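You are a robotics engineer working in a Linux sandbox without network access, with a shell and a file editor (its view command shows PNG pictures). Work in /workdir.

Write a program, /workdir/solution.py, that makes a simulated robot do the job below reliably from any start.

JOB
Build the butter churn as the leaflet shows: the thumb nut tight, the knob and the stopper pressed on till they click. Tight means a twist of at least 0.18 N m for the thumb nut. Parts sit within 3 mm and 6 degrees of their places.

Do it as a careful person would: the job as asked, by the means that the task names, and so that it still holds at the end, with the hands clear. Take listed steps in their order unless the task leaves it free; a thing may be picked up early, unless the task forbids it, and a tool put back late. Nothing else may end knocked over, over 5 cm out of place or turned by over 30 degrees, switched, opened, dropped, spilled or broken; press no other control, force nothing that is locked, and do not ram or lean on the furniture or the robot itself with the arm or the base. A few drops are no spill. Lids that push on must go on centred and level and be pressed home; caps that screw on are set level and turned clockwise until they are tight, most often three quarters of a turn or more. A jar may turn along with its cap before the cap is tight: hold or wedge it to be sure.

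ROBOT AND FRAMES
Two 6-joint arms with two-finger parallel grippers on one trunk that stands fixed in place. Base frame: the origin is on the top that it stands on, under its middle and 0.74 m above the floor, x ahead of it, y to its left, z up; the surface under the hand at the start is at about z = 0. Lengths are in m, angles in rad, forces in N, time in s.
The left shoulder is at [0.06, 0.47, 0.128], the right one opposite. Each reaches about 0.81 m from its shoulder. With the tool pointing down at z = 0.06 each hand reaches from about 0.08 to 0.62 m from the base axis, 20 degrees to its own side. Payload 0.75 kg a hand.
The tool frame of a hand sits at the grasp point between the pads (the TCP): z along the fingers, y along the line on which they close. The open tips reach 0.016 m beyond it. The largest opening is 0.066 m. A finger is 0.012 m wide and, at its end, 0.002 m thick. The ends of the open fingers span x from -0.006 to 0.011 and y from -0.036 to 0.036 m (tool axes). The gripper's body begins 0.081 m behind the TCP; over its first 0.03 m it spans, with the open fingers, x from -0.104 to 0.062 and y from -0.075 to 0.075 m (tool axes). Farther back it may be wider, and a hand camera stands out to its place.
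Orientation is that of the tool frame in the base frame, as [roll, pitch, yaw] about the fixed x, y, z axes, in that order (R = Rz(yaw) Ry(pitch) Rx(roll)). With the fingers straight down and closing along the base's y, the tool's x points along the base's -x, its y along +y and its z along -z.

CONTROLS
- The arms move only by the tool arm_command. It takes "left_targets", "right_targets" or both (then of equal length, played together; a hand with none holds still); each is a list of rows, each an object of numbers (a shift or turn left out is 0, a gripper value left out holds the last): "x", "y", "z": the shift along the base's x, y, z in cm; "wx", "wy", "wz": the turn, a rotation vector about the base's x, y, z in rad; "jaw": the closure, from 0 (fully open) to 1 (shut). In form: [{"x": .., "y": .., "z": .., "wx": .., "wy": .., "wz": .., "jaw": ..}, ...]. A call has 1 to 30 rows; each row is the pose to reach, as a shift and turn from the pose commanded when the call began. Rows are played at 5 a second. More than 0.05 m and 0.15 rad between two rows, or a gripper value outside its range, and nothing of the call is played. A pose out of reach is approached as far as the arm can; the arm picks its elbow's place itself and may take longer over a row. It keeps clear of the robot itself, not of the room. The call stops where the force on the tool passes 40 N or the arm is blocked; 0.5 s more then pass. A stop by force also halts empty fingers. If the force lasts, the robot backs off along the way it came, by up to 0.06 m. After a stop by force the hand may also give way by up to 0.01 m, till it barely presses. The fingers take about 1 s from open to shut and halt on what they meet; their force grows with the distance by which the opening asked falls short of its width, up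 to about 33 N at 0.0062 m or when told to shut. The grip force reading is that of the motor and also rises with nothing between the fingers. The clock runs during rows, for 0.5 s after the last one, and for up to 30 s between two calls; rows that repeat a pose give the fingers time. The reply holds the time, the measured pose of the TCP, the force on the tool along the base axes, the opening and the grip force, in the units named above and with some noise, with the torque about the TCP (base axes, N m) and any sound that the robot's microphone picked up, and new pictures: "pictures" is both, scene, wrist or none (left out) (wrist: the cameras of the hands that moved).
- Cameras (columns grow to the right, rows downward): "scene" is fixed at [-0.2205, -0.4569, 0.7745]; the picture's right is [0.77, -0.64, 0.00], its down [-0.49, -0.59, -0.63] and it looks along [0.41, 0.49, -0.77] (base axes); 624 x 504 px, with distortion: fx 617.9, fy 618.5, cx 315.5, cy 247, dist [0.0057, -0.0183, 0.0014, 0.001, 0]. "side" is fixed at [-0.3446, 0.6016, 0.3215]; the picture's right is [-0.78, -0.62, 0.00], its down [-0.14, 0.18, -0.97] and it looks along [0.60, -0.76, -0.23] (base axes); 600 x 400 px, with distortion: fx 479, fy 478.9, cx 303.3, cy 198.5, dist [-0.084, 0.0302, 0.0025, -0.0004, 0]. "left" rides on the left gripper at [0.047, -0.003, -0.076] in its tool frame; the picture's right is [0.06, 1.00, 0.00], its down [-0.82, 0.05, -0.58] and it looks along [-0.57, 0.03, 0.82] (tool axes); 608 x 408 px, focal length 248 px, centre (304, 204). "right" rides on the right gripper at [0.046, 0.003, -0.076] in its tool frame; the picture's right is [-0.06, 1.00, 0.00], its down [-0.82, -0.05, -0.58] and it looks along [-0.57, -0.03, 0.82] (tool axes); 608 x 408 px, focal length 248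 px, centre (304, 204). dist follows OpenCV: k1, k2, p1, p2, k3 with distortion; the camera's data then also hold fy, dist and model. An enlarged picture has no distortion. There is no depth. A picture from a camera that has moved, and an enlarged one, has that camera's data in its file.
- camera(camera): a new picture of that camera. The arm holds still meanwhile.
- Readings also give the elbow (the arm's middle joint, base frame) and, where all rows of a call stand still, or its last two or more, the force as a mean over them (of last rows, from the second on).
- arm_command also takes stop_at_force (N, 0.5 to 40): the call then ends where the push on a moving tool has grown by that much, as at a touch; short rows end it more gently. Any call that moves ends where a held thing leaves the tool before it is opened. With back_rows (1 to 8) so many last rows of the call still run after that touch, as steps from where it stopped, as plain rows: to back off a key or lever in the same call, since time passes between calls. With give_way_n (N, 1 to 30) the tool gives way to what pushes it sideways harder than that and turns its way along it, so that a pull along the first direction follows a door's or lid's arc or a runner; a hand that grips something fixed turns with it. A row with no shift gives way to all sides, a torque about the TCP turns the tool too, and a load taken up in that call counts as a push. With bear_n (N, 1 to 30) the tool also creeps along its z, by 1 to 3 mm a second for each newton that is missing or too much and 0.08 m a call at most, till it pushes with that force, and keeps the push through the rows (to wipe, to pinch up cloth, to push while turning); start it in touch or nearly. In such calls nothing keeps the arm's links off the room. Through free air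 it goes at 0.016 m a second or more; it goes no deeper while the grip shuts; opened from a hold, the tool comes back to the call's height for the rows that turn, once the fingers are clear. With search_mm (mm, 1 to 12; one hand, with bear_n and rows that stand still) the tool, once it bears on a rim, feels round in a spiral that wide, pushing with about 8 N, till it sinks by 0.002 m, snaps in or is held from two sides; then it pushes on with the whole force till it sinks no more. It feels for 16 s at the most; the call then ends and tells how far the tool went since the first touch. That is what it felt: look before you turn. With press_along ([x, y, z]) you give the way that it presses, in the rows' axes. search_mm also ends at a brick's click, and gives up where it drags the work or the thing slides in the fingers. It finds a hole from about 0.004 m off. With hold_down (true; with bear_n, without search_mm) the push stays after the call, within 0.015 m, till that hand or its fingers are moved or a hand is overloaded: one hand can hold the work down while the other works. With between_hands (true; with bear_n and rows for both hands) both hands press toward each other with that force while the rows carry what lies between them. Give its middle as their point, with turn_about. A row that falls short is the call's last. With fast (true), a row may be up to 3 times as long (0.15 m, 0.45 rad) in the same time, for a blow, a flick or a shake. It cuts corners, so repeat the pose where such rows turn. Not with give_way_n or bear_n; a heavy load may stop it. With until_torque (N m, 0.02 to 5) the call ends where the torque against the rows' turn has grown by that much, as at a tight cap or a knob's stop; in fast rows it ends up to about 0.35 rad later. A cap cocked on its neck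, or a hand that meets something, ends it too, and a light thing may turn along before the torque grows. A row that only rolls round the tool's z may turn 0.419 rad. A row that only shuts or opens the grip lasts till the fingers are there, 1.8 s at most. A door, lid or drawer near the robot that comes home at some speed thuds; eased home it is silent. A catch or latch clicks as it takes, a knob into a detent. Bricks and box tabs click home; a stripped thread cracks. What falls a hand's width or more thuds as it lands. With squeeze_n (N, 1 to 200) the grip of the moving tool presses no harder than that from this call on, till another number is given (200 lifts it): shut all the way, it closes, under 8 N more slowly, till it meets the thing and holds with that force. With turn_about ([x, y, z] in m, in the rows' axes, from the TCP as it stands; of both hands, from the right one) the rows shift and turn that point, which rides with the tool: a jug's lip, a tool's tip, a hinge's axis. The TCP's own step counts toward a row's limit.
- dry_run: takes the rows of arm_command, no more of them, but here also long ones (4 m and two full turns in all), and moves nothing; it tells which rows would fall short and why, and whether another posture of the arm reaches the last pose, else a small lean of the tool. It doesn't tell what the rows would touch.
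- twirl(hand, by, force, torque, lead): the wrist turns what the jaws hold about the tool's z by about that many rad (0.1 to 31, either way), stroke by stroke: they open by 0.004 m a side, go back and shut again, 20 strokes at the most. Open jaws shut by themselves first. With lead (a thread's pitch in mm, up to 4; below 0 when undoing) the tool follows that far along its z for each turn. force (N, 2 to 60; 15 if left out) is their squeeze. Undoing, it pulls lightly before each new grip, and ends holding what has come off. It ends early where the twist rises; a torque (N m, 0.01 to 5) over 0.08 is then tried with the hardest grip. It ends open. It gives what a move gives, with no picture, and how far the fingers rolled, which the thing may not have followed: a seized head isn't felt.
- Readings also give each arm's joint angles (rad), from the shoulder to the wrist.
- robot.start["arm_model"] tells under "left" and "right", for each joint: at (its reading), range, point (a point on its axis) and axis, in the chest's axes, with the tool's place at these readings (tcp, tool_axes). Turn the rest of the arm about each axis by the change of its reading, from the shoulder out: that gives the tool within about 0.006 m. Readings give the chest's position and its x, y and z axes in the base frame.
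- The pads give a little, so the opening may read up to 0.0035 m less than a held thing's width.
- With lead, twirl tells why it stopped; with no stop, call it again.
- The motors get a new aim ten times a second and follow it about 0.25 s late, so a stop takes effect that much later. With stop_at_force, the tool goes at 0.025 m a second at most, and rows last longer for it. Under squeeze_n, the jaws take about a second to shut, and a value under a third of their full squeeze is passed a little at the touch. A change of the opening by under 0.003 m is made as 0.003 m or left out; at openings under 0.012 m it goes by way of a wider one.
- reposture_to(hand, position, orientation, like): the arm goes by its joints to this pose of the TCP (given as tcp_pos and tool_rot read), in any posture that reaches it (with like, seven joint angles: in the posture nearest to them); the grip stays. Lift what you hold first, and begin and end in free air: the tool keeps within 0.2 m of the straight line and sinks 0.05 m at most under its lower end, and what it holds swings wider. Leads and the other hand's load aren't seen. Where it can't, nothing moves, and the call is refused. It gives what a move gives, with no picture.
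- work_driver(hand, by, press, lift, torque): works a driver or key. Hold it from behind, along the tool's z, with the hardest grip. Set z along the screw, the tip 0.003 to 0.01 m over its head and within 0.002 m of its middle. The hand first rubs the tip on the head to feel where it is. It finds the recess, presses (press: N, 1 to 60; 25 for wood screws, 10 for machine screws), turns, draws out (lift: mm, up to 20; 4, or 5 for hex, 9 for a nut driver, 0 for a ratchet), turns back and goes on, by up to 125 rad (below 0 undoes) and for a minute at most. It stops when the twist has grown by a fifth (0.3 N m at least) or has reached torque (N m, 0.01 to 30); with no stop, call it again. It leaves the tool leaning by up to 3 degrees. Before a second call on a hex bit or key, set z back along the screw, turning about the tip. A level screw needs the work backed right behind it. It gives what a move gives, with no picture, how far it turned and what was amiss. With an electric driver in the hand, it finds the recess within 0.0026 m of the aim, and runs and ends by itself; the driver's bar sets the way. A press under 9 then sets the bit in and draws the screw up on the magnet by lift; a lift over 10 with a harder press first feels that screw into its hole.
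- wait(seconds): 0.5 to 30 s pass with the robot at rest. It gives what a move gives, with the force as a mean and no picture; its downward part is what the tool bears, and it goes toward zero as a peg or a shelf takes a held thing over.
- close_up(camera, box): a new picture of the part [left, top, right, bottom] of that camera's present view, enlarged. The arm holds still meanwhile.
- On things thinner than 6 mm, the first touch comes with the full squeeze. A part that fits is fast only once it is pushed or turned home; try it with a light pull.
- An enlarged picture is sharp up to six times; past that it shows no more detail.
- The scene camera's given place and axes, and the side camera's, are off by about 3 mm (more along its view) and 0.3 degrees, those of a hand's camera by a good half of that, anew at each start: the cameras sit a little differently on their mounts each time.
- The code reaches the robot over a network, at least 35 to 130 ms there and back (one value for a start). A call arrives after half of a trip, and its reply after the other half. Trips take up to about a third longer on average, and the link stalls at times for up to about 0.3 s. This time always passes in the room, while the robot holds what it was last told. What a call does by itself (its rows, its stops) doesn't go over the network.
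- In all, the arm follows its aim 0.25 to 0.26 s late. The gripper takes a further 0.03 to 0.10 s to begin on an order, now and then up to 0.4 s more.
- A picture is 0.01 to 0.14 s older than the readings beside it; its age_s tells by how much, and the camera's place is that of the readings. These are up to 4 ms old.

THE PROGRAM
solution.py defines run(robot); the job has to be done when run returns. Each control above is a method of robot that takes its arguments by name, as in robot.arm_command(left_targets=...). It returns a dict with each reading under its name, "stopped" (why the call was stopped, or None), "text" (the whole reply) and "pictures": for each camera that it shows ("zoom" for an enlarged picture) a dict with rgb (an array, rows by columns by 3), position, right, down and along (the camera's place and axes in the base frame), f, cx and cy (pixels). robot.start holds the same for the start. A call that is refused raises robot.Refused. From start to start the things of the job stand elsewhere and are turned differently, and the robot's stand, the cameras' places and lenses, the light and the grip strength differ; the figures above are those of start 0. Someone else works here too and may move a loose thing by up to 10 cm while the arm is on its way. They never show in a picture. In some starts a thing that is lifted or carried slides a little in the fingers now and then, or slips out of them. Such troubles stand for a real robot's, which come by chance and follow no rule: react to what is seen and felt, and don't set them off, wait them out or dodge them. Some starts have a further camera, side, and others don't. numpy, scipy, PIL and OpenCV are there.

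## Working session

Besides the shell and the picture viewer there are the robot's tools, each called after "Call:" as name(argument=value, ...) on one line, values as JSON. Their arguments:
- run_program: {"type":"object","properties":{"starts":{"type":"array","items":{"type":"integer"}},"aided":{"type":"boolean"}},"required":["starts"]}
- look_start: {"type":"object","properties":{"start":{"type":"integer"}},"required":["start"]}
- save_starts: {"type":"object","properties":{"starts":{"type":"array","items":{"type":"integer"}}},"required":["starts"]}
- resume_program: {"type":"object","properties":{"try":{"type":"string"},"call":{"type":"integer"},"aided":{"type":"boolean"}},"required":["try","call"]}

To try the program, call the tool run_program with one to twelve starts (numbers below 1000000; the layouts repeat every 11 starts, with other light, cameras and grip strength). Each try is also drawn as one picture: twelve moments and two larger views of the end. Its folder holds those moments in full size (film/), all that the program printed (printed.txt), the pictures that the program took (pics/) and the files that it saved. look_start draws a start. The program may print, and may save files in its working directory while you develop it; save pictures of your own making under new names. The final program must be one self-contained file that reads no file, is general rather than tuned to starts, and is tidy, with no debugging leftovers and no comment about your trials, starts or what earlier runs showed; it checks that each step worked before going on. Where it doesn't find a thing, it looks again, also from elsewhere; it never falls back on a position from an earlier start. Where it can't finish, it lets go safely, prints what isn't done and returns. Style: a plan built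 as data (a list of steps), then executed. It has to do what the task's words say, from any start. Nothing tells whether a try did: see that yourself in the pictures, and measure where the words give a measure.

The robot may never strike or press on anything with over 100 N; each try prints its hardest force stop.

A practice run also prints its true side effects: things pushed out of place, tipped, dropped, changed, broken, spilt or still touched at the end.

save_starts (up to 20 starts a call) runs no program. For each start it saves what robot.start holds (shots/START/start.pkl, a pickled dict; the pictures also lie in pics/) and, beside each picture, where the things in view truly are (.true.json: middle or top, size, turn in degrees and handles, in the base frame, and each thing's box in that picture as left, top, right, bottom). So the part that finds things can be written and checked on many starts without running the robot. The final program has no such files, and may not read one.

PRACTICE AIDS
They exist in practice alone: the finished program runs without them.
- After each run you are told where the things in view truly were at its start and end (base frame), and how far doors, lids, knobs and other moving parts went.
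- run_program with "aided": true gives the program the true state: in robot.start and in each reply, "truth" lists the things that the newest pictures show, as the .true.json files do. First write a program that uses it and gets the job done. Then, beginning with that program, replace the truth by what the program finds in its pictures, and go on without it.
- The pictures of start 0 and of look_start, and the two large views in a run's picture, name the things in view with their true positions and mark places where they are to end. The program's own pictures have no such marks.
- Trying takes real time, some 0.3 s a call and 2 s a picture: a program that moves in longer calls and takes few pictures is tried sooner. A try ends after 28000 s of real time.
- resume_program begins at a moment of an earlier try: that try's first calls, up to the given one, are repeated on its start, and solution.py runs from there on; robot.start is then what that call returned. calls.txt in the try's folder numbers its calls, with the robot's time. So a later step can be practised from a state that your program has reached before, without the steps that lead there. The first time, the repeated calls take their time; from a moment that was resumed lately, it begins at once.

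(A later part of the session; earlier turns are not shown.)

```bash
cd /workdir && cat src/b_arm.py
```

```text
# ---------------------------------------------------------------- arms

JOINTS = [0, 1, 3, 4, 5, 6]
HALF_DEADBAND = np.array([3.5, 17.0, 5.0, 4.0, 5.5, 6.0]) * 1e-3
WAIST_LIMIT = 1.315
WIDEST = 66 * MM


class Setback(Exception):
    """A step didn't go as it should; it may be tried again."""


class Link:
    """The robot with its newest readings and the sounds heard so far."""

    def __init__(self, robot):
        self.robot, self.reading, self.sounds = robot, robot.start, []

    def call(self, name, **arguments):
        try:
            reply = getattr(self.robot, name)(**arguments)
        except self.robot.Refused as refusal:
            raise Setback(f"{name} was refused: {refusal}") from None
        if "left_tcp_pos" in reply:
            self.reading = reply
        if "heard" in reply:
            self.sounds.append(str(reply["heard"]))
        return reply


class Chain:
    """Kinematics of one arm."""

    def __init__(self, start, side):
        model = start["arm_model"][side]
        chest = pose(start["chest position"], Rotation.from_matrix(np.array(start["chest axes"]).T).as_matrix())
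        self.zero = np.array(model["at"])[JOINTS]
        self.limits = np.array(model["range"])[JOINTS]
        self.limits[0, 1] = WAIST_LIMIT
        self.points = apply(chest, np.array(model["point"])[JOINTS])
        self.axes = unit(np.array(model["axis"])[JOINTS] @ chest[:3, :3].T)
        self.tool = chest @ pose(model["tcp"], Rotation.from_matrix(np.array(model["tool_axes"]).T).as_matrix())

    def forward(self, joints, jacobian=False):
        turns = turn(self.axes * (joints - self.zero)[:, None])
        carried, axes, points = np.eye(4), np.zeros((6, 3)), np.zeros((6, 3))
        for j, (point, rotation) in enumerate(zip(self.points, turns)):
            axes[j], points[j] = carried[:3, :3] @ self.axes[j], apply(carried, point)
            carried = carried @ pose(point - rotation @ point, rotation)
        tool = carried @ self.tool
        return (tool, np.vstack([np.cross(axes, tool[:3, 3] - points).T, axes.T])) if jacobian else tool

    def joint_point(self, joints, index):
        point = self.points[index]
        for j in reversed(range(index)):
            point = self.points[j] + turn(self.axes[j] * (joints[j] - self.zero[j])) @ (point - self.points[j])
        return point

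    def solve(self, goal, joints):
        """Joint angles near the given ones that reach the goal, or None."""
        joints = np.array(joints, float)
        for _ in range(40):
            tool, jacobian = self.forward(joints, True)
            error = np.r_[goal[:3, 3] - tool[:3, 3], turn_vector(goal[:3, :3] @ tool[:3, :3].T)]
            if np.abs(error).max() < 1e-5:
                return joints
            step = np.linalg.solve(jacobian.T @ jacobian + 1e-7 * np.eye(6), jacobian.T @ error)
            joints += step * min(1.0, 0.4 / np.abs(step).max())
        return None

    def upright_posture(self, goal):
        """Joint angles with the elbow up and the wrist bent down that come near the goal."""
        joints = np.array([1.0, 0.1, 2.0, 0.0, 1.0, 0.0])
        joints[5] = heading(inverse(self.forward(joints)) @ goal) * np.sign(self.axes[5] @ self.tool[:3, 2])
        return joints


class Arm:
    """Moves one arm. Its true joint angles are the read ones plus offsets. Each joint's command leads its goal
    by that joint's friction band, whose middle and width are learnt on the way."""

    def __init__(self, link, side):
        self.link, self.side = link, side
        self.chain = Chain(link.robot.start, side)
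        self.offsets = np.zeros(6)
        self.band = np.stack([np.zeros(6), HALF_DEADBAND], 1)
        self.band_doubt = np.array([np.diag([0.01, 0.25 * half]) ** 2 for half in HALF_DEADBAND])
        self.joints = self.command = self.read_joints()

    def read(self, name):
        return self.link.reading[f"{self.side}_{name}"]

    def read_joints(self):
        """The joint angles, made finer by the tool's read pose."""
        joints = np.array(self.read("joint angles"))[JOINTS]
        finer = self.chain.solve(pose(self.read("tcp_pos"), Rotation.from_euler("xyz", self.read("tool_rot")).as_matrix()), joints)
        return joints if finer is None or np.abs(finer - joints).max() > 0.004 else finer

    def call(self, name, **arguments):
        reply = self.link.call(name, **arguments)
        self.joints = self.read_joints()
        return reply

    @property
    def pose(self):
        return self.chain.forward(self.joints + self.offsets)

    @property
    def opening(self):
        return self.read("grip_width")

    def solve(self, goal, near=None, margin=0.0):
        """Read joint angles that truly bring the tool to the goal, or None."""
        joints = self.chain.solve(goal, self.chain.upright_posture(goal) if near is None else near + self.offsets)
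        if joints is None:
            return None
        joints = joints - self.offsets
        if near is None:
            joints = wrap(joints)
        low, high = self.chain.limits.T
        return joints if ((joints > low + margin) & (joints < high - margin)).all() else None

    @staticmethod
    def strain(joints):
        """A cost that grows as the waist or the wrist nears its limit or the elbow straightens."""
        return 30 * max(joints[0] - WAIST_LIMIT + 0.07, 0) + 5 * max(0.65 - joints[2], 0) + 10 * max(abs(joints[5]) - 2.7, 0)

    def rows(self, commands, jaw=None):
        origin = self.chain.forward(self.command)
        rows = []
        for command in commands:
            goal = self.chain.forward(command)
            values = np.r_[100 * (goal[:3, 3] - origin[:3, 3]), turn_vector(goal[:3, :3] @ origin[:3, :3].T)]
            rows.append(dict(zip(("x", "y", "z", "wx", "wy", "wz"), values.tolist())))
            if jaw is not None:
                rows[-1]["jaw"] = float(jaw)
        return rows

    def send(self, commands, opening=None, **options):
        """Plays joint commands; tells whether they were played to their end."""
        jaw = None if opening is None else np.clip(1 - opening / WIDEST, 0, 1)
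        reply = self.call("arm_command", **{f"{self.side}_targets": self.rows(commands, jaw)}, **options)
        if reply["stopped"] or "out of reach" in reply["text"] or "bear_n" in options:
            self.forget_command()
        else:
            self.command = np.array(commands[-1])
        return not reply["stopped"] and "out of reach" not in reply["text"]

    def forget_command(self):
        self.command = self.joints
        self.band[:, 0] = 0
        self.band_doubt[:, 0, 0] += 0.015 ** 2

    def follow(self, path, opening=None, learn=True, **options):
        """Goes through a list of read joint angles."""
        steps = np.diff(np.vstack([self.joints, path]), axis=0)
        travel = np.abs(steps).sum(0)
        signs = np.sign(steps) * (travel > 1.0e-3)
        commands = np.array(path) + self.band[:, 0] + self.band[:, 1] * signs
        for first in range(0, len(commands), 30):
            if not self.send(commands[first:first + 30], opening, **options):
                return False
        if learn:
            self.learn_band(signs[-1], travel)
        return True

    def learn_band(self, signs, travel):
        lead = self.command - self.joints
        for j in np.flatnonzero(signs):
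            doubt = self.band_doubt[j]
            doubt += np.diag([0.001 + 0.04 * min(travel.max(), 0.8), 0.0003 + 0.002 * min(travel[j], 0.4)]) ** 2
            row = np.array([1.0, signs[j]])
            gain = doubt @ row / (row @ doubt @ row + 0.0018 ** 2)
            self.band[j] += gain * (lead[j] - row @ self.band[j])
            doubt -= np.outer(gain, row @ doubt)
        self.band[:, 1] = np.clip(self.band[:, 1], 0.3 * HALF_DEADBAND, 2.0 * HALF_DEADBAND)

    @staticmethod
    def shares(length, ease=True):
        """How far along each row lies, on a way that is so many full rows long."""
        count = int(np.ceil(max(length, 1e-3)))
        shares = np.arange(1, count + 1) / count
        return np.r_[0.3 / count, shares[:-1], 1 - 0.3 / count, 1] if ease else shares

    def line(self, goal, stride, joints=None):
        """Joint angles along the straight line to a pose."""
        joints = self.joints if joints is None else joints
        origin = self.chain.forward(joints + self.offsets)
        shift = goal[:3, 3] - origin[:3, 3]
        spin = turn_vector(goal[:3, :3] @ origin[:3, :3].T)
        length = max(np.linalg.norm(shift) / stride, np.linalg.norm(spin) / 0.06)
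        path = []
        for share in self.shares(length, np.linalg.norm(shift) > 12 * MM):
            joints = self.solve(pose(origin[:3, 3] + share * shift, turn(share * spin) @ origin[:3, :3]), joints, -0.005)
            if joints is None:
                raise Setback(f"the {self.side} arm can't reach {np.round(goal[:3, 3], 3)}")
            path.append(joints)
        return path

    def arc(self, start, end):
        """Joint angles along the way on which all joints turn evenly."""
        jacobians = [self.chain.forward(start + share * (end - start), True)[1] for share in (0, 0.5, 1)]
        speeds = np.abs(np.linalg.norm((np.array(jacobians) @ (end - start)).reshape(3, 2, 3), axis=2)).max(0)
        return [start + share * (end - start) for share in self.shares(max(speeds[0] / 0.03, speeds[1] / 0.11))]

    def permits(self, path):
        """Whether the robot itself finds the whole path within reach."""
        rows = self.rows(path[(len(path) - 1) % 3::3][-30:])
        return "every row is in reach" in self.link.call("dry_run", **{f"{self.side}_targets": rows})["text"]

    def move(self, goal, stride=20 * MM, **options):
        if not self.follow(self.line(goal, stride), **options):
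            raise self.fell_short()

    def fell_short(self):
        return Setback(f"the {self.side} arm fell short: {self.link.reading['stopped'] or 'out of reach'}")

    def slopes(self, point):
        """How a point of the tool moves, and how the tool turns, with each joint."""
        tool, jacobian = self.chain.forward(self.joints + self.offsets, True)
        return np.vstack([jacobian[:3] + np.cross(jacobian[3:].T, tool[:3, :3] @ point).T, jacobian[3:]])

    def miss(self, point, goal):
        """The shift in x and y and the turn about z that would be left, were the shoulder alone to bring
        a point of the tool to the height that it has in the goal."""
        error = np.r_[apply(goal, point) - apply(self.pose, point), turn_vector(goal[:3, :3] @ self.pose[:3, :3].T)]
        drop = self.slopes(point)[:, 1]
        return (error - drop * error[2] / drop[2])[[0, 1, 5]]

    def shake(self, command, size, stride, fading, count):
        """Lets the wrist swing ever less about a command, going round by stride in each row."""
        phases = stride * np.arange(count) + 45 * DEG
        swings = size * fading ** np.arange(count)[:, None] * np.c_[np.zeros((count, 3)), np.cos(phases), np.sin(phases), 0 * phases]
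        return self.send(list(command + swings) + [command])

    def trim(self, point, goal, tolerance):
        """Takes out the miss with the wrist alone, shaking it so that it doesn't stick."""
        for _ in range(3):
            miss = self.miss(point, goal)
            miss[2] *= abs(miss[2]) > 2 * DEG
            if np.linalg.norm(miss[:2]) < tolerance and not miss[2]:
                return
            step = np.linalg.solve(self.slopes(point)[[0, 1, 5], 3:], miss)
            step *= min(1, 0.05 / np.abs(step[:2]).max())
            if self.shake(self.joints + self.band[:, 0] + np.r_[0, 0, 0, step], 0.023, np.pi, 0.8, 9):
                self.band[:, 0] = self.command - self.joints

    def dip(self, depth, roll=0.0, **options):
        """Goes down with the shoulder alone, so that the arm stays as it was trimmed, and rolls the wrist about the
        vertical meanwhile; tells whether it got that far."""
        slopes = self.slopes(np.zeros(3))
        step = np.array([0, -depth / slopes[2, 1], 0, 0, 0, roll * np.sign(slopes[5, 5])])
        shares = self.shares(max(abs(depth) / (3 * MM), abs(roll) / 0.12), bool(roll))
        return self.follow([self.joints + share * step for share in shares], **options)

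    def grip(self, opening, squeeze=None):
        self.send([self.command] * 2, opening, **({} if squeeze is None else {"squeeze_n": squeeze}))
```

```bash
cd /workdir && cat src/f_hand.py src/h_bench.py; sed -n 345,440p src/i_build.py
```

```text
# ---------------------------------------------------------------- hands and things

OFFSET_DOUBT = np.array([0.7, 0.7, 0.7, 3.0, 2.0, 3.0]) * DEG
FINGER_BALLS = np.array([(3, 1, 11, 6), (1, 4, -6, 11), (-2, 9, -30, 19), (-4, 12, -60, 25)]) * MM
BODY_BALLS = np.array([(0, 50, -98, 27), (0, -50, -98, 27), (0, 0, -110, 35), (44, 0, -90, 22), (-50, 0, -103, 24),
                       (-84, 0, -103, 24), (0, 0, -155, 42), (0, 0, -200, 45)]) * MM


class Snapshot:
    """A hand camera's frame at a past moment; it follows what is learnt about the joints' offsets."""

    def __init__(self, hand):
        self.hand, self.joints = hand, hand.joints

    @property
    def pose(self):
        return self.hand.chain.forward(self.joints + self.hand.offsets) @ inverse(self.hand.mount)


class Thing:
    """A part, known in the frame of the snapshot that showed it or of the hand that holds it.
    foot is the height at which it stands, stay the number of times it has moved, hinge a point about which it can lean.
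    A part that has gone astray may lie aslant on whatever it fell on."""

    def __init__(self, name, foot):
        self.name, self.shape, self.foot = name, SHAPES[name.split()[-1]], foot
        self.frame = self.local = self.hinge = None
        self.stay, self.astray = 0, False

    @property
    def pose(self):
        placed = self.frame.pose @ self.local
        leans = self.hinge is not None or self.astray and placed[2, 2] < np.cos(9 * DEG)
        return placed if leans or isinstance(self.frame, Hand) else upright(placed, self.shape.face)

    @property
    def centre(self):
        return apply(self.pose, self.shape.face)

    @property
    def is_level(self):
        """Whether the rim of its foot, as last seen, is all at one height."""
        radii, heights = self.shape.outline.T
        return np.linalg.norm((self.frame.pose @ self.local)[:2, 2]) * radii[heights == heights.min()].max() < 2.4 * MM

    def place(self, frame, placed):
        self.frame, self.local = frame, inverse(frame.pose) @ placed

    def surroundings(self, margin, lowest=0.0):
        """Points on a cylinder round the thing, from a height up."""
        circle = disc(self.shape.radius + margin)
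        return apply(self.pose, [(x, y, z) for x, y in circle for z in (lowest, self.shape.height + margin / 2)])


class Hand(Arm):
    """An arm with its gripper and camera. mount is the tool's pose in the camera's frame."""

    def __init__(self, link, side):
        super().__init__(link, side)
        view = View(link.robot.start["pictures"][side])
        self.given_mount = inverse(view.given) @ self.pose
        self.mount = refine(view, Fingers(self.opening), self.given_mount, [2 * MM] * 3 + [0.004] * 3, 16).pose
        self.focal, self.size = view.focal[0], view.size
        self.sightings = []
        self.held = None

    def box_round(self, points):
        points = apply(self.mount @ inverse(self.pose), points)
        pixels = np.clip(points[:, :2] / np.maximum(points[:, 2:], 1e-3) * self.focal + self.size / 2, 0, self.size)
        size = self.size * np.clip((np.ptp(pixels, axis=0) / self.size).max(), 1 / 6, 1)
        corner = np.clip((pixels.min(0) + pixels.max(0) - size) / 2, 0, self.size - size)
        return [int(value) for value in np.r_[corner, corner + size]]

    def look(self, points=None):
        """A new view, enlarged as far as still shows these points."""
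        box = None if points is None else self.box_round(points)
        if box is None or box[2] - box[0] > 0.85 * self.size[0]:
            view = View(self.link.call("camera", camera=self.side)["pictures"][self.side])
        else:
            view = View(self.link.call("close_up", camera=self.side, box=box)["pictures"]["zoom"])
        joints = self.chain.solve(view.given @ self.given_mount, self.joints)
        self.joints = self.joints if joints is None else joints
        view.frame = Snapshot(self)
        view.cover([apply(self.mount, outline) for outline in Fingers(self.opening).outlines])
        return view

    def note(self, thing):
        """Learns from a thing that was just seen standing at its height."""
        if not thing.astray:
            self.sightings.append((thing.frame.joints, thing.local, thing.shape, thing.foot, (thing.name, thing.stay)))
            del self.sightings[:-60]
            self.calibrate()

    def calibrate(self):
        """Finds the joint offsets with which the sightings stand upright, at their heights and each in one place."""
        stays = sorted({sighting[-1] for sighting in self.sightings})
        places = np.zeros((len(stays), 2))
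        for outlier in (np.inf, 10, 4, 3):
            stiffness = np.r_[OFFSET_DOUBT ** -2, np.full(places.size, 1e-3)]
            normal, pull = np.diag(stiffness), stiffness * np.r_[self.offsets, np.zeros(places.size)]
            for joints, local, shape, foot, stay in self.sightings:
                index = stays.index(stay)
                tool, jacobian = self.chain.forward(joints + self.offsets, True)
                camera = tool @ inverse(self.mount)
                point, axis = apply(camera @ local, shape.face), (camera @ local)[:3, 2]
                slopes = np.zeros((5, len(pull)))
                slopes[:3, :6] = jacobian[:3] + np.cross(jacobian[3:].T, point - tool[:3, 3]).T
                slopes[3:, :6] = np.cross(jacobian[3:].T, axis).T[:2]
                slopes[:2, 6 + 2 * index:8 + 2 * index] = -np.eye(2)
                ray, distance = unit(point - camera[:3, 3]), np.linalg.norm(point - camera[:3, 3])
                blur = (0.1 * MM + 0.0007 * distance) / max([*shape.face_radii, 6 * MM])
                weights = np.eye(5) / (2 * blur + 0.2 * DEG)
                weights[:3, :3] = ((np.eye(3) - np.outer(ray, ray)) / (0.7 * MM + 0.003 * distance)
                                   + np.outer(ray, ray) / (0.8 * MM + (blur + 0.003) * distance))
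                error = weights @ np.r_[point - np.r_[places[index], foot + shape.face[2]], axis[:2]]
                slopes = weights @ slopes
                trust = 1 / (1 + error @ error / outlier ** 2)
                normal += trust * slopes.T @ slopes
                pull += trust * slopes.T @ error
            step = np.linalg.solve(normal, -pull)
            self.offsets = self.offsets + step[:6]
            places += step[6:].reshape(-1, 2)

    def balls(self, joints=None, opening=None):
        """Centres and radii of balls that fill the hand, its forearm and what it holds."""
        joints = (self.joints if joints is None else joints) + self.offsets
        finger = FINGER_BALLS + [0, (self.opening if opening is None else opening) / 2, 0, 0]
        balls = np.vstack([finger, finger * [1, -1, 1, 1], BODY_BALLS])
        if self.held:
            creases = self.held.shape.creases
            points = apply(self.held.local, np.vstack([creases[::len(creases) // 40, :3], np.zeros(3)]))
            balls = np.vstack([balls, np.c_[points, np.full(len(points), 2 * MM)]])
        balls[:, :3] = apply(self.chain.forward(joints), balls[:, :3])
        forearm = np.linspace(self.chain.joint_point(joints, 2), self.chain.joint_point(joints, 4), 7)
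        return np.vstack([balls, np.c_[forearm, np.full(7, 35 * MM)]])


# ---------------------------------------------------------------- finding things and moving among them

LEAST_SCORE = {"shaft": 0.3, "washer": 0.42, "lower dasher": 0.26, "upper dasher": 0.26, "lid": 0.35, "crank": 0.3}
CLEARANCE = 15 * MM
SIDE_ROOM = 582 * MM
LEVELS = np.array([0, 80, 110, 140, 170, 200, 240, 280, 320]) * MM


def fence_gap(balls):
    """How far the balls stay from the slanted space at the back, where the leaflet stands."""
    x, y, z, radius = np.moveaxis(balls, -1, 0)
    return np.max([(0.33 + 0.5 * z - x) / np.hypot(1, 0.5), np.abs(y + 0.05) - 0.26, z - 0.27], 0) - radius


def column_gap(balls, top, radius):
    radial = np.linalg.norm(balls[..., :2] - top[:2], axis=-1) - radius
    above = balls[..., 2] - top[2]
    return np.where((radial > 0) & (above > 0), np.hypot(radial, above), np.maximum(radial, above)) - balls[..., 3]


class Bench:
    """The hands, the things, and the stack of those that are built together."""

    def __init__(self, robot):
        self.link = Link(robot)
        self.hands = {side: Hand(self.link, side) for side in ("left", "right")}
        self.things = {name: Thing(name, foot * MM) for name, foot in FEET.items()}
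        self.stack = [self.things["pot"]]
        self.holders = {}

    def other(self, hand):
        return self.hands["left" if hand.side == "right" else "right"]

    @property
    def base(self):
        """The part by which the stack is best found."""
        return self.things["lid" if self.things["lid"] in self.stack else "pot"]

    @property
    def top(self):
        return max(member.foot + member.shape.height for member in self.stack)

    def standing(self):
        return [thing for thing in self.things.values() if isinstance(thing.frame, Snapshot)]

    def under(self, point):
        """The parts of the stack that lie under and round a point on it."""
        return [member for member in self.stack
                if point[2] > 60 * MM and np.linalg.norm((member.centre - point)[:2]) < member.shape.radius]

    def columns(self, spared=()):
        """The top and the radius of a column round each thing that stands and each empty holder."""
        return [*self.holders.values(), *((thing.pose[:3, 3] + UP * thing.shape.height, thing.shape.radius)
                                          for thing in self.standing() if thing not in spared)]

    def gaps(self, hand, path, spared=(), opening=None):
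        """For each obstacle, how far the hand stays from it at each point of a path."""
        balls = np.array([hand.balls(joints, opening) for joints in path])
        theirs = self.other(hand).balls()
        between = np.linalg.norm(balls[..., None, :3] - theirs[:, :3], axis=-1) - balls[..., None, 3] - theirs[:, 3]
        _, y, z, radius = np.moveaxis(balls, -1, 0)
        gaps = [fence_gap(balls), between.min(-1), z - radius + 10 * MM, SIDE_ROOM - np.abs(y) - radius]
        return np.array(gaps + [column_gap(balls, *column) for column in self.columns(spared)]).min(-1)

    def route(self, hand, goal, opening):
        """The lowest clear way to a pose: straight up, across, and straight down."""
        origin = hand.pose
        rises, drops = (np.unique(np.maximum(LEVELS - end[2, 3], 0)) for end in (origin, goal))
        for rise, drop in sorted(itertools.product(rises, drops), key=sum):
            over = hand.solve(shifted(goal, UP * drop))
            if over is None:
                continue
            try:
                path = hand.line(shifted(origin, UP * rise), 30 * MM) if rise else [hand.joints]
                path += hand.arc(path[-1], over) + (hand.line(goal, 25 * MM, over) if drop else [])
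            except Setback:
                continue
            gaps = self.gaps(hand, [hand.joints] + path, opening=max(opening or 0, hand.opening))
            if (gaps.min(1) > np.minimum(CLEARANCE, gaps[:, [0, -1]].min(1)) - 3 * MM).all() and hand.permits(path):
                return path
        raise Setback(f"the {hand.side} hand has no clear way to {np.round(goal[:3, 3], 3)}")

    def travel(self, hand, goal, opening=None):
        if not hand.follow(self.route(hand, goal, opening), opening):
            raise hand.fell_short()

    def stand_at(self, hand, x, side, z):
        position = np.array([x, side if hand.side == "left" else -side, z]) * MM
        if hand.held:
            position[2] += hand.held.local[2, 3]
        self.travel(hand, pose(position, hand_rotation(0, 12 * DEG)), None if hand.held else WIDEST)

    def rest(self, hand):
        if np.linalg.norm(np.abs(hand.pose[:3, 3]) - np.array(REST) * MM) > 30 * MM:
            self.stand_at(hand, *REST)

    def blinds(self, view, thing, alone=False):
        """What may hide a thing in a view, as it moves alone or with its stack."""
        camera, held = inverse(view.frame.pose), view.frame.hand.held
        if thing is held:
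            return []
        others = [other for other in self.stack if other.frame and other is not thing and (thing in self.stack or other.name == "pot")]
        anchor = apply(camera, thing.centre) if others and thing in self.stack and not alone else None
        return [(other.shape, camera @ other.pose, anchor) for other in others] + ([(held.shape, camera @ held.pose, None)] if held else [])

    def match(self, view, thing, guess, span, slack, tilt, spin, alone=False):
        """The best fit of a thing near a guess in the base frame."""
        blinds, hinge = self.blinds(view, thing, alone), thing.hinge if alone else None
        fits = locate(view, thing.shape, inverse(view.frame.pose) @ guess, span, slack, tilt, spin, blinds, hinge=hinge)
        return max(fits, key=lambda fit: fit.score * fit.count / (fit.count + 15), default=Fit(guess))

    def match_aslant(self, view, thing, level):
        """The best fit near a level guess of a thing that may lean any way."""
        face = thing.shape.face
        tilts = [np.zeros(3)] + [turn(UP * angle)[:, 0] * 18 * DEG for angle in np.arange(6) * 60 * DEG]
        guesses = [level @ pose(face, turn(tilt)) @ pose(-face) for tilt in tilts]
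        fits = [self.match(view, thing, guess, 8 * MM, 16 * MM, 8 * DEG, 30 * DEG) for guess in guesses]
        best = max(fits, key=lambda fit: fit.score * fit.share - 0.05 * np.linalg.norm((view.frame.pose @ fit.pose)[:2, 2]))
        return self.match(view, thing, view.frame.pose @ best.pose, 4 * MM, 16 * MM, 8 * DEG, 8 * DEG)

    @staticmethod
    def holds_up(thing, fit):
        return fit.score > LEAST_SCORE.get(thing.name, 0.45) and fit.count > 25

    def see(self, view, thing, span, slack, tilt, spin=0.0, alone=False):
        """Finds a thing again near where it was, moved alone or with its stack; tells whether it is there."""
        fit = self.match(view, thing, thing.pose, span, slack, tilt, spin, alone)
        if not self.holds_up(thing, fit):
            return False
        if alone:
            thing.place(view.frame, view.frame.pose @ fit.pose)
        else:
            self.shift_with(thing, view.frame, view.frame.pose @ fit.pose)
        return True

    def sight(self, hand, thing, span, spin=0.0):
        """Looks anew at a standing thing and learns from it; tells whether it is there."""
        before = thing.centre
        view = hand.look(thing.surroundings(min(span, 15 * MM), max(thing.shape.face[2] - 70 * MM, 0)))
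        if not any(self.see(view, thing, reach, 8 * MM, 2 * DEG, spin) for reach in (span, 8 * MM)):
            return False
        self.see(view, thing, 2 * MM, 8 * MM, 3 * DEG, min(spin, 6 * DEG))
        thing.stay += np.linalg.norm((thing.centre - before)[:2]) > 25 * MM
        hand.note(thing)
        return True

    def find_hole(self, hand, thing):
        """Finds which way the hole in a thing of the stack lies; tells whether it shows."""
        view = hand.look(thing.surroundings(10 * MM, thing.shape.face[2]))
        seen, blinds = inverse(view.frame.pose) @ thing.frame.pose @ thing.local, self.blinds(view, thing, alone=True)
        support, angle = max((hole_support(view, thing.shape, spun(seen, angle), blinds), angle) for angle in np.arange(0, 360, 2) * DEG)
        thing.local = spun(thing.local, angle)
        return support > 20 and self.see(view, thing, 2 * MM, 8 * MM, 3 * DEG, 4 * DEG, alone=True)

    def glance(self, hand):
        """Where this hand sees the middle of the stack; what the other hand knows of it stays as it is."""
        known = [(member, member.frame, member.local) for member in self.stack]
        seen, centre = self.sight(hand, self.base, 30 * MM), self.base.centre
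        for member, frame, local in known:
            member.frame, member.local = frame, local
        if not seen:
            raise Setback("the churn isn't seen from the side")
        return centre

    def is_free(self, thing, placed):
        """Whether a thing could stand at this place, where no other known one does."""
        taken = [(top, 20 * MM) for name, (top, _) in self.holders.items() if name != thing.name]
        taken += [(other.pose[:3, 3], max(20 * MM, 0.7 * other.shape.outline[:, 0].max())) for other in self.standing() if other is not thing]
        return thing in self.stack or thing.foot > 60 * MM or all(np.linalg.norm((placed[:3, 3] - place)[:2]) > reach for place, reach in taken)

    def likely_places(self, views, thing):
        """The poses at which a thing may stand in these (view, middle, span), the likeliest first."""
        found = []
        for view, middle, span in views:
            camera = view.frame.pose
            guess = inverse(camera) @ pose([*middle, thing.foot])
            for fit in locate(view, thing.shape, guess, span, 6 * MM, 2 * DEG, np.pi, self.blinds(view, thing), int(span / 0.025)):
                placed = upright(camera @ fit.pose, thing.shape.face)
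                if fit.score > 0.22 and fit.share > 0.4 and self.is_free(thing, placed):
                    found.append((fit.score * fit.share, placed))
        places = []
        for _, placed in sorted(found, key=lambda pair: -pair[0]):
            if all(np.linalg.norm((placed - other)[:3, 3]) > 10 * MM for other in places):
                places.append(placed)
        return places

    def pick_out(self, hand, views, thing):
        """Looks closer at the likeliest places of a thing in wide views; tells whether it is at one of them."""
        best = None
        for placed in self.likely_places(views, thing)[:3]:
            trial = Thing(thing.name, thing.foot)
            trial.place(Snapshot(hand), placed)
            view = hand.look(trial.surroundings(8 * MM))
            spin, share = (np.pi, 0.6) if thing.shape.radius < 20 * MM else (8 * DEG, 0.3)
            closer = self.match(view, thing, placed, 4 * MM, 16 * MM, 3 * DEG, spin)
            if thing.astray and closer.score < 0.55:
                aslant = self.match_aslant(view, thing, placed)
                closer = aslant if aslant.score > closer.score + 0.1 else closer
            if self.holds_up(thing, closer) and closer.share > share and (best is None or closer.score > best[0].score):
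                best = closer, view.frame
                if closer.score > LEAST_SCORE.get(thing.name, 0.45) + 0.1:
                    break
        if best:
            self.shift_with(thing, best[1], best[1].pose @ best[0].pose)
            thing.stay += 1
            hand.note(thing)
        return best is not None

    def shift_with(self, thing, frame, placed):
        """Sets a thing's pose; if it is in the stack, the whole stack goes along, and its base keeps its heading."""
        if thing in self.stack and thing.frame:
            shift = apply(placed, thing.shape.face) - thing.centre
            for member in self.stack:
                member.place(frame, shifted(member.pose, shift))
            if thing is self.base:
                placed = spun(placed, heading(thing.pose) - heading(placed))
        thing.place(frame, placed)

    def search(self, hand, things, lookouts):
        """Goes from one lookout to the next till all these things are found; tells whether they were."""
        self.rest(self.other(hand))
        for lookout in lookouts:
            try:
                self.stand_at(hand, *lookout, LOOKOUT_HEIGHT)
            except Setback:
                continue
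            middle = hand.pose[:2, 3] + [0.02, 0]
            views = [(hand.look(), middle, 0.16)]
            things = [thing for thing in things if not self.pick_out(hand, views, thing)]
            if any(thing.shape.radius < 20 * MM for thing in things):
                tiles = [middle + 0.1 * np.array(step) for step in itertools.product((-1, 0, 1), repeat=2)]
                views = [(hand.look(np.c_[disc(0.07, *tile), np.full(24, 0.015)]), tile, 0.055) for tile in tiles]
                things = [thing for thing in things if thing.shape.radius > 20 * MM or not self.pick_out(hand, views, thing)]
            if not things:
                return True
        return False

    def survey(self, step):
        """Finds anew those parts of a survey that aren't built in yet."""
        things = [self.things[name] for name in step.parts if self.things[name] not in self.stack[1:]]
        for thing in things:
            thing.frame = thing.local = None
        self.search(self.hands[step.hand], things, step.lookouts)

    def find_churn(self, hand):
        if not self.search(hand, [self.base], POT_LOOKOUTS):
            raise Setback("the churn isn't found")
    def lower(self, height):
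        """Takes the part down to a height, and on the way into the middle of the churn if it is on a leaning shaft."""
        guide = self.guide
        if guide.hinge is not None:
            lean = (self.bench.base.centre - guide.centre) * [1, 1, 0]
            guide.place(guide.frame, tipped(guide.pose, guide.hinge, guide.shape.face, lean))
        for level in (max(self.height() - 10 * MM, height), height):
            if self.height() > level + 1.5 * MM:
                self.hand.move(self.carry(level), 8 * MM, learn=False)
        for slack in (2.5 * MM, 4 * MM, 5 * MM, 5 * MM):
            if self.height() < height + slack:
                return
            self.hand.dip(3 * MM, learn=False)
            self.rub(0.018, 0.9, 9)
        raise Setback(f"the {self.thing.name} sticks on its way down")

    def release(self, height):
        """Opens the fingers; from now on the part belongs to the stack, with its foot at this height."""
        bench, hand, thing = self.bench, self.hand, self.thing
        hand.grip((self.grip.width + 10) * MM)
        hand.held = None
        thing.foot = self.step.foot * MM
        thing.place(Snapshot(hand), self.seat(height))
        thing.stay += 1
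        bench.stack.append(thing)
        bench.things["shaft"].hinge = None if bench.things["bush"] in bench.stack else UP * 9 * MM

    def put_on(self):
        self.lower((self.step.foot + self.step.drop) * MM)
        self.release(self.step.foot * MM)

    def unstack(self):
        """Counts the part as loose again, so that it is taken anew."""
        self.bench.stack.remove(self.thing)
        self.thing.foot = self.thing.pose[2, 3]

    def fasten(self):
        """A part that is merely set only has to be down on its seat."""
        self.check_seat(7.5 * MM)

    def look_at_seat(self):
        """Finds the part on the stack; tells how far from its seat it is."""
        thing = self.thing
        self.rise()
        expected, to_gate = thing.pose, self.step.gates[0].height * MM - self.height()
        for lift in [0, 8 * MM, 16 * MM] + [to_gate] * int(to_gate > 20 * MM):
            thing.place(thing.frame, shifted(expected, UP * lift))
            view = self.hand.look(thing.surroundings(10 * MM, max(thing.shape.face[2] - 70 * MM, 0)))
            if self.bench.see(view, thing, 8 * MM, 6 * MM, 3 * DEG, 30 * DEG if lift else 10 * DEG, alone=True):
                return (thing.pose - self.seat(thing.foot))[:3, 3]
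        thing.place(thing.frame, expected)
        if self.setbacks > 1:
            self.unstack()
            self.count_as_lost()
        raise Setback(f"the {thing.name} isn't seen on the churn")

    def check_seat(self, leeway):
        """A part that is beside its seat, canted or more than the leeway over it has to be taken anew."""
        error = self.look_at_seat()
        if np.linalg.norm(error[:2]) > 10 * MM or error[2] > leeway or not self.thing.is_level:
            self.unstack()
            raise Setback(f"the {self.thing.name} isn't down on its seat")

    def perform(self):
        """Goes on from wherever the part is: loose, in the hand or on the stack."""
        bench = self.bench
        if self.thing not in bench.stack:
            bench.rest(bench.other(self.hand))
            if bench.base.frame is None:
                bench.find_churn(self.hand)
            if not self.hand.held:
                self.take()
            self.hover_over_stack()
            self.line_up(bench.top + 7 * MM, 1.5 * MM, 0.0)
            self.touching = True
            for gate in self.step.gates:
                self.pass_gate(gate)
            self.put_on()
        self.fasten()
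        self.withdraw()

    def withdraw(self):
        self.rise()

    def put_back(self):
        hand, goal = self.hand, self.home @ inverse(self.thing.local)
        self.bench.travel(hand, shifted(goal, UP * 40 * MM))
        with suppress(Setback):
            hand.move(shifted(goal, UP * MM), 8 * MM)
        hand.grip(self.opening)
        hand.held = None
        self.count_as_lost()
        self.rise()

    def count_as_lost(self):
        self.thing.frame, self.thing.foot, self.thing.astray = None, FEET[self.thing.name] * MM, True
```

```bash
cd /workdir && cat devtail.py; grep -h "^R " runs/033_start804/debug.txt runs/033_start804/printed.txt 2>/dev/null | cut -c1-220 | head -40
```

```text
# ======== development tail
import pickle, time, traceback
_print, DEBUG = print, open('debug.txt', 'w')
def print(*a, **k):
    _print(*a, file=DEBUG, flush=True)
    if not str(a[0]).startswith((' ', '==', 'CHECK', 'PRESS', 'TWIRL')): _print(*a)
LOG, FITS, NOW = [], [], {"n": 0, "truth": {}, "pic": None, "step": ""}
NAMES = {'churn pot': 'pot', 'churn shaft': 'shaft', 'wooden dasher': 'dasher', 'blue spacer': 'spacer', 'churn lid': 'lid', 'white bush': 'bush',
         'red crank': 'crank', 'steel washer': 'washer', 'green stopper': 'stopper', 'thumb nut': 'nut', 'black knob': 'knob'}
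_call, _match, _look, _run, _perform, _align, _lower = Link.call, Bench.match, Hand.look, run, Setting.perform, Task.align, Setting.lower
def _logged(s, name, **kw):
    NOW["n"] += 1
    r = _call(s, name, **kw)
    if "truth" in r and r.get("pictures"):
        NOW["truth"] = {}
        for t in r["truth"]:
            if t["name"] in NAMES: NOW["truth"].setdefault(NAMES[t["name"]], []).append(t)
    LOG.append(dict(n=NOW["n"], name=name, kw=kw, step=NOW["step"], r={k: v for k, v in r.items() if k != "pictures"}))
    if r.get("stopped"): print(f"   #{NOW['n']} STOPPED", r["stopped"])
    if "heard" in r: print(f"   #{NOW['n']} SOUND", r["heard"])
    return r
Link.call = _logged
def _looked(s, points=None):
    v = _look(s, points); v.n = NOW["n"]; return v
Hand.look = _looked
def _matched(s, view, thing, guess, span, slack, tilt, spin, alone=False):
    f = _match(s, view, thing, guess, span, slack, tilt, spin, alone); h = view.frame.hand; cam = view.frame.pose; held = thing is h.held
    W = cam @ f.pose; d = (apply(W, thing.shape.face) - apply(guess, thing.shape.face)) / MM
    tr = NOW["truth"].get(thing.name.split()[-1], []); e = ""
    if tr and f.count:
        mid = apply(W, [0.027 * (thing.name == "crank"), 0, thing.shape.height / 2]); t = min(tr, key=lambda t: np.linalg.norm(mid - t["centre"]))
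        e = f" err {np.round((mid - t['centre']) / MM).astype(int)} tilt {t['tilt']}/{np.arccos(min(W[2, 2], 1)) / DEG:.1f}"
        if thing.shape.period: e += f" yaw {wrap(heading(W) - (t['yaw'] + 30 * (thing.shape.period < 2)) * DEG, thing.shape.period) / DEG:.0f}"
    print(f"     #{view.n} {'held ' if held else ''}{thing.name} s{span / MM:.0f} {f.score:.2f}/{f.count}{'' if s.holds_up(thing, f) else ' NO'} d {np.round(d, 1) if f.count else ''}{e}")
    FITS.append(dict(n=view.n, name=thing.name, side=h.side, held=held, guess=inverse(cam) @ guess, pose=f.pose, score=f.score, count=f.count, cam=cam,
                     args=(span, slack, tilt, spin), mount=h.mount, opening=h.opening, step=NOW["step"], joints=view.frame.joints, truth=tr,
                     blinds=[(k, p, a) for sh, p, a in s.blinds(view, thing, alone) for k in SHAPES if SHAPES[k] is sh]))
    return f
Bench.match = _matched
def _aligned(s, aim, point, watch, tolerance, above=0.0):
    def w():
        watch(); e = apply(aim(), point()) - apply(s.hand.pose, point())
        print(f"   align tol {tolerance / MM:.1f} miss {np.round(s.hand.miss(point(), aim())[:2] / MM, 1)} above {-e[2] / MM:.1f} rot {np.round(turn_vector(aim()[:3, :3] @ s.hand.pose[:3, :3].T) / DEG, 1)}")
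    return _align(s, aim, point, w, tolerance, above)
_trim, _dip = Arm.trim, Arm.dip
def _trimmed(s, point, goal, tolerance):
    m, n = s.miss(point, goal), NOW["n"]; _trim(s, point, goal, tolerance)
    print(f"    trim {np.round(m[:2] / MM, 1)} -> {np.round(s.miss(point, goal)[:2] / MM, 1)} in {NOW['n'] - n}")
def _dipped(s, depth, *a, **k):
    q, z = s.joints, s.pose[2, 3]; r = _dip(s, depth, *a, **k)
    print(f"    dip {depth / MM:.1f} -> {(z - s.pose[2, 3]) / MM:.1f} dq {np.round((s.joints - q) * 1e3).astype(int)}"); return r
Arm.trim, Arm.dip = _trimmed, _dipped
Task.align = _aligned
def _lowered(s, height):
    _lower(s, height)
    print(f"   lower to {height / MM:.1f} -> {s.height() / MM:.1f} F {s.hand.read('contact_force')}")
Setting.lower = _lowered
_gate, _shake = Setting.pass_gate, Arm.shake
def _gated(s, gate):
    n = NOW["n"]; _gate(s, gate); print(f"   GATE {s.thing.name}/{s.guide.name} passed by {gate.height - s.height() / MM:.1f} lat {np.linalg.norm((s.thing.pose - s.seat(0))[:2, 3]) / MM:.1f} in {NOW['n'] - n} calls")
def _shaken(s, command, size, stride, *a):
    z = s.pose[2, 3]; r = _shake(s, command, size, stride, *a)
    if stride < 3: print(f"    RUB sank {(z - s.pose[2, 3]) / MM:.1f}")
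    return r
Setting.pass_gate, Arm.shake = _gated, _shaken
def save(tag, obj):
    link = obj.link if isinstance(obj, Bench) else obj.bench.link
    ids = {id(link): "link", **{id(v): k for k, v in SHAPES.items()}}
    class P(pickle.Pickler):
        def persistent_id(s, o):
            if isinstance(o, Step): return "step:" + o.part
            if isinstance(o, Grip): return "grip:" + next(p.part for p in PLAN if getattr(p, "grip", 0) is o)
            if isinstance(o, type) and globals().get(o.__name__) is o and o is not Rotation: return "class:" + o.__name__
            return ids.get(id(o))
        def reducer_override(s, o):
            return (object.__new__, (type(o),), o.__dict__) if type(o) in (Bench, Hand, Thing, Snapshot, Chain) or isinstance(o, Task) else NotImplemented
    with open(f"state_{tag.replace(' ', '_')}_{NOW['n']}.pkl", "wb") as f: P(f).dump(obj)
def resume(robot, states, last=None):
    import base64, io
    n, part, data = min(states, key=lambda e: np.abs(np.array(e[0]) - np.r_[robot.start["left_tcp_pos"], robot.start["right_tcp_pos"]]).sum())[1:]
    bench = load(io.BytesIO(base64.b64decode(data)), robot, n); names = [getattr(p, "part", "") for p in PLAN]
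    for t in bench.stack[1:]:
        foot = PLAN[names.index(t.name)].foot * MM; t.place(t.frame, shifted(t.pose, UP * (foot - t.foot))); t.foot = foot
    if bench.things["bush"] in bench.stack: bench.things["shaft"].hinge = None
    execute(bench, PLAN[names.index(part):last and names.index(last) + 1])
    for hand in bench.hands.values(): bench.rest(hand)
def load(file, robot, n):
    link = Link(robot); NOW["n"] = n
    class U(pickle.Unpickler):
        def persistent_load(s, k):
            kind, _, name = k.partition(":")
            if kind in ("step", "grip"):
                p = next(p for p in PLAN if isinstance(p, Step) and p.part == name); return p if kind == "step" else p.grip
            return link if k == "link" else globals()[name] if kind == "class" else SHAPES[k]
    return U(file).load()
def _performed(s):
    NOW["step"] = s.thing.name
    print(f"== {s.thing.name} #{NOW['n']} t {s.bench.link.reading['clock']} offsets {np.round(s.hand.offsets / DEG, 1)}")
    s.hand.call("wait", seconds=0.5); save(s.thing.name, s.bench)
    try: _perform(s)
    except Setback as e: print(f"SETBACK {s.thing.name} #{NOW['n']}: {e}"); s.bench.link.call("camera", camera="scene"); raise
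    print(f"   stance {np.round(np.array(s.stance or 0) / DEG)} place yaw {yaw_of(s.hand.pose) / DEG:.0f}")
Setting.perform = _performed
_seat, _stroke, _send, _survey, _slide, _choose = Setting.look_at_seat, Screwing.stroke, Arm.send, Bench.survey, Shifting.slide, Shifting.perform
def _seated(s):
    r = _seat(s); print("CHECK", s.thing.name, np.round((s.thing.pose - s.seat(s.thing.foot))[:3, 3] / MM, 1)); return r
def _stroked(s, *angle):
    r = _stroke(s, *angle); h = s.hand
    print("TWIRL", round(s.twist, 2), "yaw", round(yaw_of(h.pose) / DEG), "h", round(s.height() / MM, 1), "z", round(h.pose[2, 3] / MM, 1), "L", s.bench.other(h).read("tcp_pos"),
          [(k, NOW["truth"][k][0]["centre"], NOW["truth"][k][0]["yaw"]) for k in ("nut", "crank") if k in NOW["truth"]]); return r
def _sent(s, commands, opening=None, **o):
    r = _send(s, commands, opening, **o)
    if "bear_n" in o: print("PRESS", o["bear_n"], s.read("tcp_pos"), s.read("contact_force"))
    return r
def _surveyed(s, step):
    print(f"== survey {step.hand} #{NOW['n']}"); _survey(s, step)
    missing = [n for n in step.parts if s.things[n].frame is None]
    if missing: print("MISSING", missing)
def _slid(s):
    print("SLIDE", s.hand.side, np.round(s.thing.centre / MM), np.round(s.way(10 * MM) / MM)); _slide(s)
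def _shifted(s):
    try: _choose(s)
    except Setback as e: print(f"SETBACK shift #{NOW['n']}: {e}"); raise
Setting.look_at_seat, Screwing.stroke, Arm.send, Bench.survey, Shifting.slide, Shifting.perform = _seated, _stroked, _sent, _surveyed, _slid, _shifted
RESUME = None
def run(robot):
    np.set_printoptions(suppress=True)
    try: RESUME(robot) if RESUME else _run(robot)
    except Exception: print(traceback.format_exc())
    finally: print(f"end #{NOW['n']} t {LOG[-1]['r'].get('clock')}"); pickle.dump(dict(log=LOG, fits=FITS), open("log.pkl", "wb"))
R start hand -90 nut 142.0 shaft -121.0 crank -121.0 rel 0.0 nut-shaft 263.0 tq 0.03 pot [0.205, -0.037, 0.058] lid [0, 0] nut [-1, 0] tilt 0/6
R dip 6 F 10.0/8.4 sank 0.7 h 166.6 hand -90 nut -39.0 shaft -123.0 crank -123.0 rel 0.0 nut-shaft 84.0 tq 0.07 pot [0.205, -0.037, 0.058] lid [0, 1] nut [0, 1] tilt 0/5
R dip 6 F 7.1/7.2 sank 1.7 h 166.1 hand -90 nut 137.0 shaft -128.0 crank -128.0 rel 0.0 nut-shaft 265.0 tq 0.08 pot [0.205, -0.037, 0.058] lid [0, 1] nut [0, 0] tilt 0/5
R dip 6 F 7.9/8.2 sank 1.6 h 165.6 hand -90 nut -44.0 shaft -132.0 crank -131.0 rel 1.0 nut-shaft 88.0 tq 0.11 pot [0.205, -0.037, 0.058] lid [0, -1] nut [0, -2] tilt 1/6
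R dip 6 F 8.6/5.9 sank 1.1 h 165.3 hand -90 nut 135.0 shaft -135.0 crank -134.0 rel 1.0 nut-shaft 270.0 tq 0.06 pot [0.205, -0.037, 0.058] lid [0, -1] nut [0, -3] tilt 1/6
R dip 6 F 9.9/11.8 sank 2.3 h 164.9 hand -90 nut -46.0 shaft -138.0 crank -138.0 rel 0.0 nut-shaft 92.0 tq 0.05 pot [0.205, -0.037, 0.058] lid [0, -1] nut [0, -3] tilt 1/6
R dip 6 F 6.3/7.5 sank 1.3 h 164.3 hand -90 nut 133.0 shaft -142.0 crank -142.0 rel 0.0 nut-shaft 275.0 tq 0.09 pot [0.205, -0.037, 0.058] lid [1, 0] nut [1, -2] tilt 1/6
R dip 6 F 7.4/6.8 sank 1.7 h 163.7 hand -89 nut -46.0 shaft -147.0 crank -147.0 rel 0.0 nut-shaft 101.0 tq 0.05 pot [0.205, -0.037, 0.058] lid [1, 0] nut [0, -1] tilt 1/6
R dip 6 F 7.3/3.4 sank 1.3 h 163.4 hand -90 nut 133.0 shaft -151.0 crank -151.0 rel 0.0 nut-shaft 284.0 tq 0.08 pot [0.205, -0.037, 0.058] lid [1, 1] nut [1, 0] tilt 1/5
R dip 6 F 7.8/4.3 sank 2.2 h 162.8 hand -90 nut -47.0 shaft -155.0 crank -155.0 rel 0.0 nut-shaft 108.0 tq 0.09 pot [0.205, -0.037, 0.058] lid [1, 1] nut [1, 1] tilt 0/5
R dip 6 F 5.3/8.7 sank 1.6 h 162.4 hand -90 nut 133.0 shaft -159.0 crank -159.0 rel 0.0 nut-shaft 292.0 tq 0.05 pot [0.205, -0.037, 0.058] lid [1, 1] nut [1, 2] tilt 1/3
R dip 6 F 5.2/4.2 sank 2.0 h 161.8 hand -90 nut -47.0 shaft -162.0 crank -162.0 rel 0.0 nut-shaft 115.0 tq 0.04 pot [0.205, -0.036, 0.058] lid [1, 1] nut [1, 1] tilt 1/1
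R dip 6 F 5.5/8.3 sank 1.3 h 161.4 hand -90 nut 133.0 shaft -172.0 crank -172.0 rel 0.0 nut-shaft 305.0 tq 0.01 pot [0.205, -0.036, 0.058] lid [1, 0] nut [1, -1] tilt 0/0
R dip 6 F 4.6/13.3 sank 0.8 h 160.8 hand -44 nut 44.0 shaft 106.0 crank 105.0 rel -1.0 nut-shaft 298.0 tq 0.1 pot [0.205, -0.036, 0.058] lid [1, 0] nut [2, -1] tilt 1/1
R dip 6 F 7.6/4.2 sank 1.1 h 160.8 hand -44 nut -45.0 shaft 18.0 crank 17.0 rel -1.0 nut-shaft 297.0 tq 0.08 pot [0.205, -0.036, 0.058] lid [1, 0] nut [2, -1] tilt 1/1
R dip 6 F 8.3/4.9 sank 1.1 h 160.7 hand -44 nut -134.0 shaft -71.0 crank -72.0 rel -1.0 nut-shaft 297.0 tq 0.09 pot [0.205, -0.036, 0.058] lid [1, 0] nut [3, 1] tilt 1/1
R dip 6 F 8.8/10.9 sank 1.0 h 160.8 hand -45 nut 138.0 shaft -156.0 crank -157.0 rel -1.0 nut-shaft 294.0 tq 0.09 pot [0.205, -0.036, 0.058] lid [1, 0] nut [3, 1] tilt 1/1
R dip 6 F 3.4/8.8 sank 0.7 h 161.0 hand -44 nut 51.0 shaft 117.0 crank 116.0 rel -1.0 nut-shaft 294.0 tq 0.09 pot [0.205, -0.036, 0.058] lid [1, 0] nut [1, 1] tilt 0/0
R dip 6 F 7.7/7.9 sank 0.8 h 160.7 hand -44 nut -35.0 shaft 32.0 crank 31.0 rel -1.0 nut-shaft 293.0 tq 0.09 pot [0.205, -0.036, 0.058] lid [1, 0] nut [2, 0] tilt 1/1
R dip 6 F 12.7/13.4 sank 1.1 h 160.8 hand -45 nut -122.0 shaft -55.0 crank -57.0 rel -2.0 nut-shaft 293.0 tq 0.04 pot [0.205, -0.036, 0.058] lid [1, 0] nut [3, 1] tilt 1/1
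R dip 6 F 12.6/7.9 sank 0.5 h 160.8 hand -44 nut 149.0 shaft -144.0 crank -145.0 rel -1.0 nut-shaft 293.0 tq 0.1 pot [0.205, -0.036, 0.058] lid [1, 0] nut [2, -1] tilt 1/1
R dip 6 F 8.4/7.0 sank 1.4 h 160.9 hand -90 nut -29.0 shaft 40.0 crank 38.0 rel -2.0 nut-shaft 291.0 tq 0.09 pot [0.205, -0.036, 0.058] lid [1, 0] nut [1, -1] tilt 1/1
R dip 6 F 7.1/7.1 sank 3.8 h 160.9 hand -90 nut 162.0 shaft -129.0 crank -130.0 rel -1.0 nut-shaft 291.0 tq 0.08 pot [0.205, -0.036, 0.058] lid [1, 0] nut [1, 1] tilt 0/0
R dip 6 F 8.7/8.6 sank 1.7 h 161.0 hand -90 nut -16.0 shaft 54.0 crank 52.0 rel -2.0 nut-shaft 290.0 tq 0.07 pot [0.205, -0.036, 0.058] lid [1, 0] nut [2, 0] tilt 1/1
R start hand -90 nut 142.0 shaft -121.0 crank -121.0 rel 0.0 nut-shaft 263.0 tq 0.03 pot [0.205, -0.037, 0.058] lid [0, 0] nut [-1, 0] tilt 0/6
R dip 6 F 10.0/8.4 sank 0.7 h 166.6 hand -90 nut -39.0 shaft -123.0 crank -123.0 rel 0.0 nut-shaft 84.0 tq 0.07 pot [0.205, -0.037, 0.058] lid [0, 1] nut [0, 1] tilt 0/5
R dip 6 F 7.1/7.2 sank 1.7 h 166.1 hand -90 nut 137.0 shaft -128.0 crank -128.0 rel 0.0 nut-shaft 265.0 tq 0.08 pot [0.205, -0.037, 0.058] lid [0, 1] nut [0, 0] tilt 0/5
R dip 6 F 7.9/8.2 sank 1.6 h 165.6 hand -90 nut -44.0 shaft -132.0 crank -131.0 rel 1.0 nut-shaft 88.0 tq 0.11 pot [0.205, -0.037, 0.058] lid [0, -1] nut [0, -2] tilt 1/6
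R dip 6 F 8.6/5.9 sank 1.1 h 165.3 hand -90 nut 135.0 shaft -135.0 crank -134.0 rel 1.0 nut-shaft 270.0 tq 0.06 pot [0.205, -0.037, 0.058] lid [0, -1] nut [0, -3] tilt 1/6
R dip 6 F 9.9/11.8 sank 2.3 h 164.9 hand -90 nut -46.0 shaft -138.0 crank -138.0 rel 0.0 nut-shaft 92.0 tq 0.05 pot [0.205, -0.037, 0.058] lid [0, -1] nut [0, -3] tilt 1/6
R dip 6 F 6.3/7.5 sank 1.3 h 164.3 hand -90 nut 133.0 shaft -142.0 crank -142.0 rel 0.0 nut-shaft 275.0 tq 0.09 pot [0.205, -0.037, 0.058] lid [1, 0] nut [1, -2] tilt 1/6
R dip 6 F 7.4/6.8 sank 1.7 h 163.7 hand -89 nut -46.0 shaft -147.0 crank -147.0 rel 0.0 nut-shaft 101.0 tq 0.05 pot [0.205, -0.037, 0.058] lid [1, 0] nut [0, -1] tilt 1/6
R dip 6 F 7.3/3.4 sank 1.3 h 163.4 hand -90 nut 133.0 shaft -151.0 crank -151.0 rel 0.0 nut-shaft 284.0 tq 0.08 pot [0.205, -0.037, 0.058] lid [1, 1] nut [1, 0] tilt 1/5
R dip 6 F 7.8/4.3 sank 2.2 h 162.8 hand -90 nut -47.0 shaft -155.0 crank -155.0 rel 0.0 nut-shaft 108.0 tq 0.09 pot [0.205, -0.037, 0.058] lid [1, 1] nut [1, 1] tilt 0/5
R dip 6 F 5.3/8.7 sank 1.6 h 162.4 hand -90 nut 133.0 shaft -159.0 crank -159.0 rel 0.0 nut-shaft 292.0 tq 0.05 pot [0.205, -0.037, 0.058] lid [1, 1] nut [1, 2] tilt 1/3
R dip 6 F 5.2/4.2 sank 2.0 h 161.8 hand -90 nut -47.0 shaft -162.0 crank -162.0 rel 0.0 nut-shaft 115.0 tq 0.04 pot [0.205, -0.036, 0.058] lid [1, 1] nut [1, 1] tilt 1/1
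R dip 6 F 5.5/8.3 sank 1.3 h 161.4 hand -90 nut 133.0 shaft -172.0 crank -172.0 rel 0.0 nut-shaft 305.0 tq 0.01 pot [0.205, -0.036, 0.058] lid [1, 0] nut [1, -1] tilt 0/0
R dip 6 F 4.6/13.3 sank 0.8 h 160.8 hand -44 nut 44.0 shaft 106.0 crank 105.0 rel -1.0 nut-shaft 298.0 tq 0.1 pot [0.205, -0.036, 0.058] lid [1, 0] nut [2, -1] tilt 1/1
R dip 6 F 7.6/4.2 sank 1.1 h 160.8 hand -44 nut -45.0 shaft 18.0 crank 17.0 rel -1.0 nut-shaft 297.0 tq 0.08 pot [0.205, -0.036, 0.058] lid [1, 0] nut [2, -1] tilt 1/1
R dip 6 F 8.3/4.9 sank 1.1 h 160.7 hand -44 nut -134.0 shaft -71.0 crank -72.0 rel -1.0 nut-shaft 297.0 tq 0.09 pot [0.205, -0.036, 0.058] lid [1, 0] nut [3, 1] tilt 1/1
```

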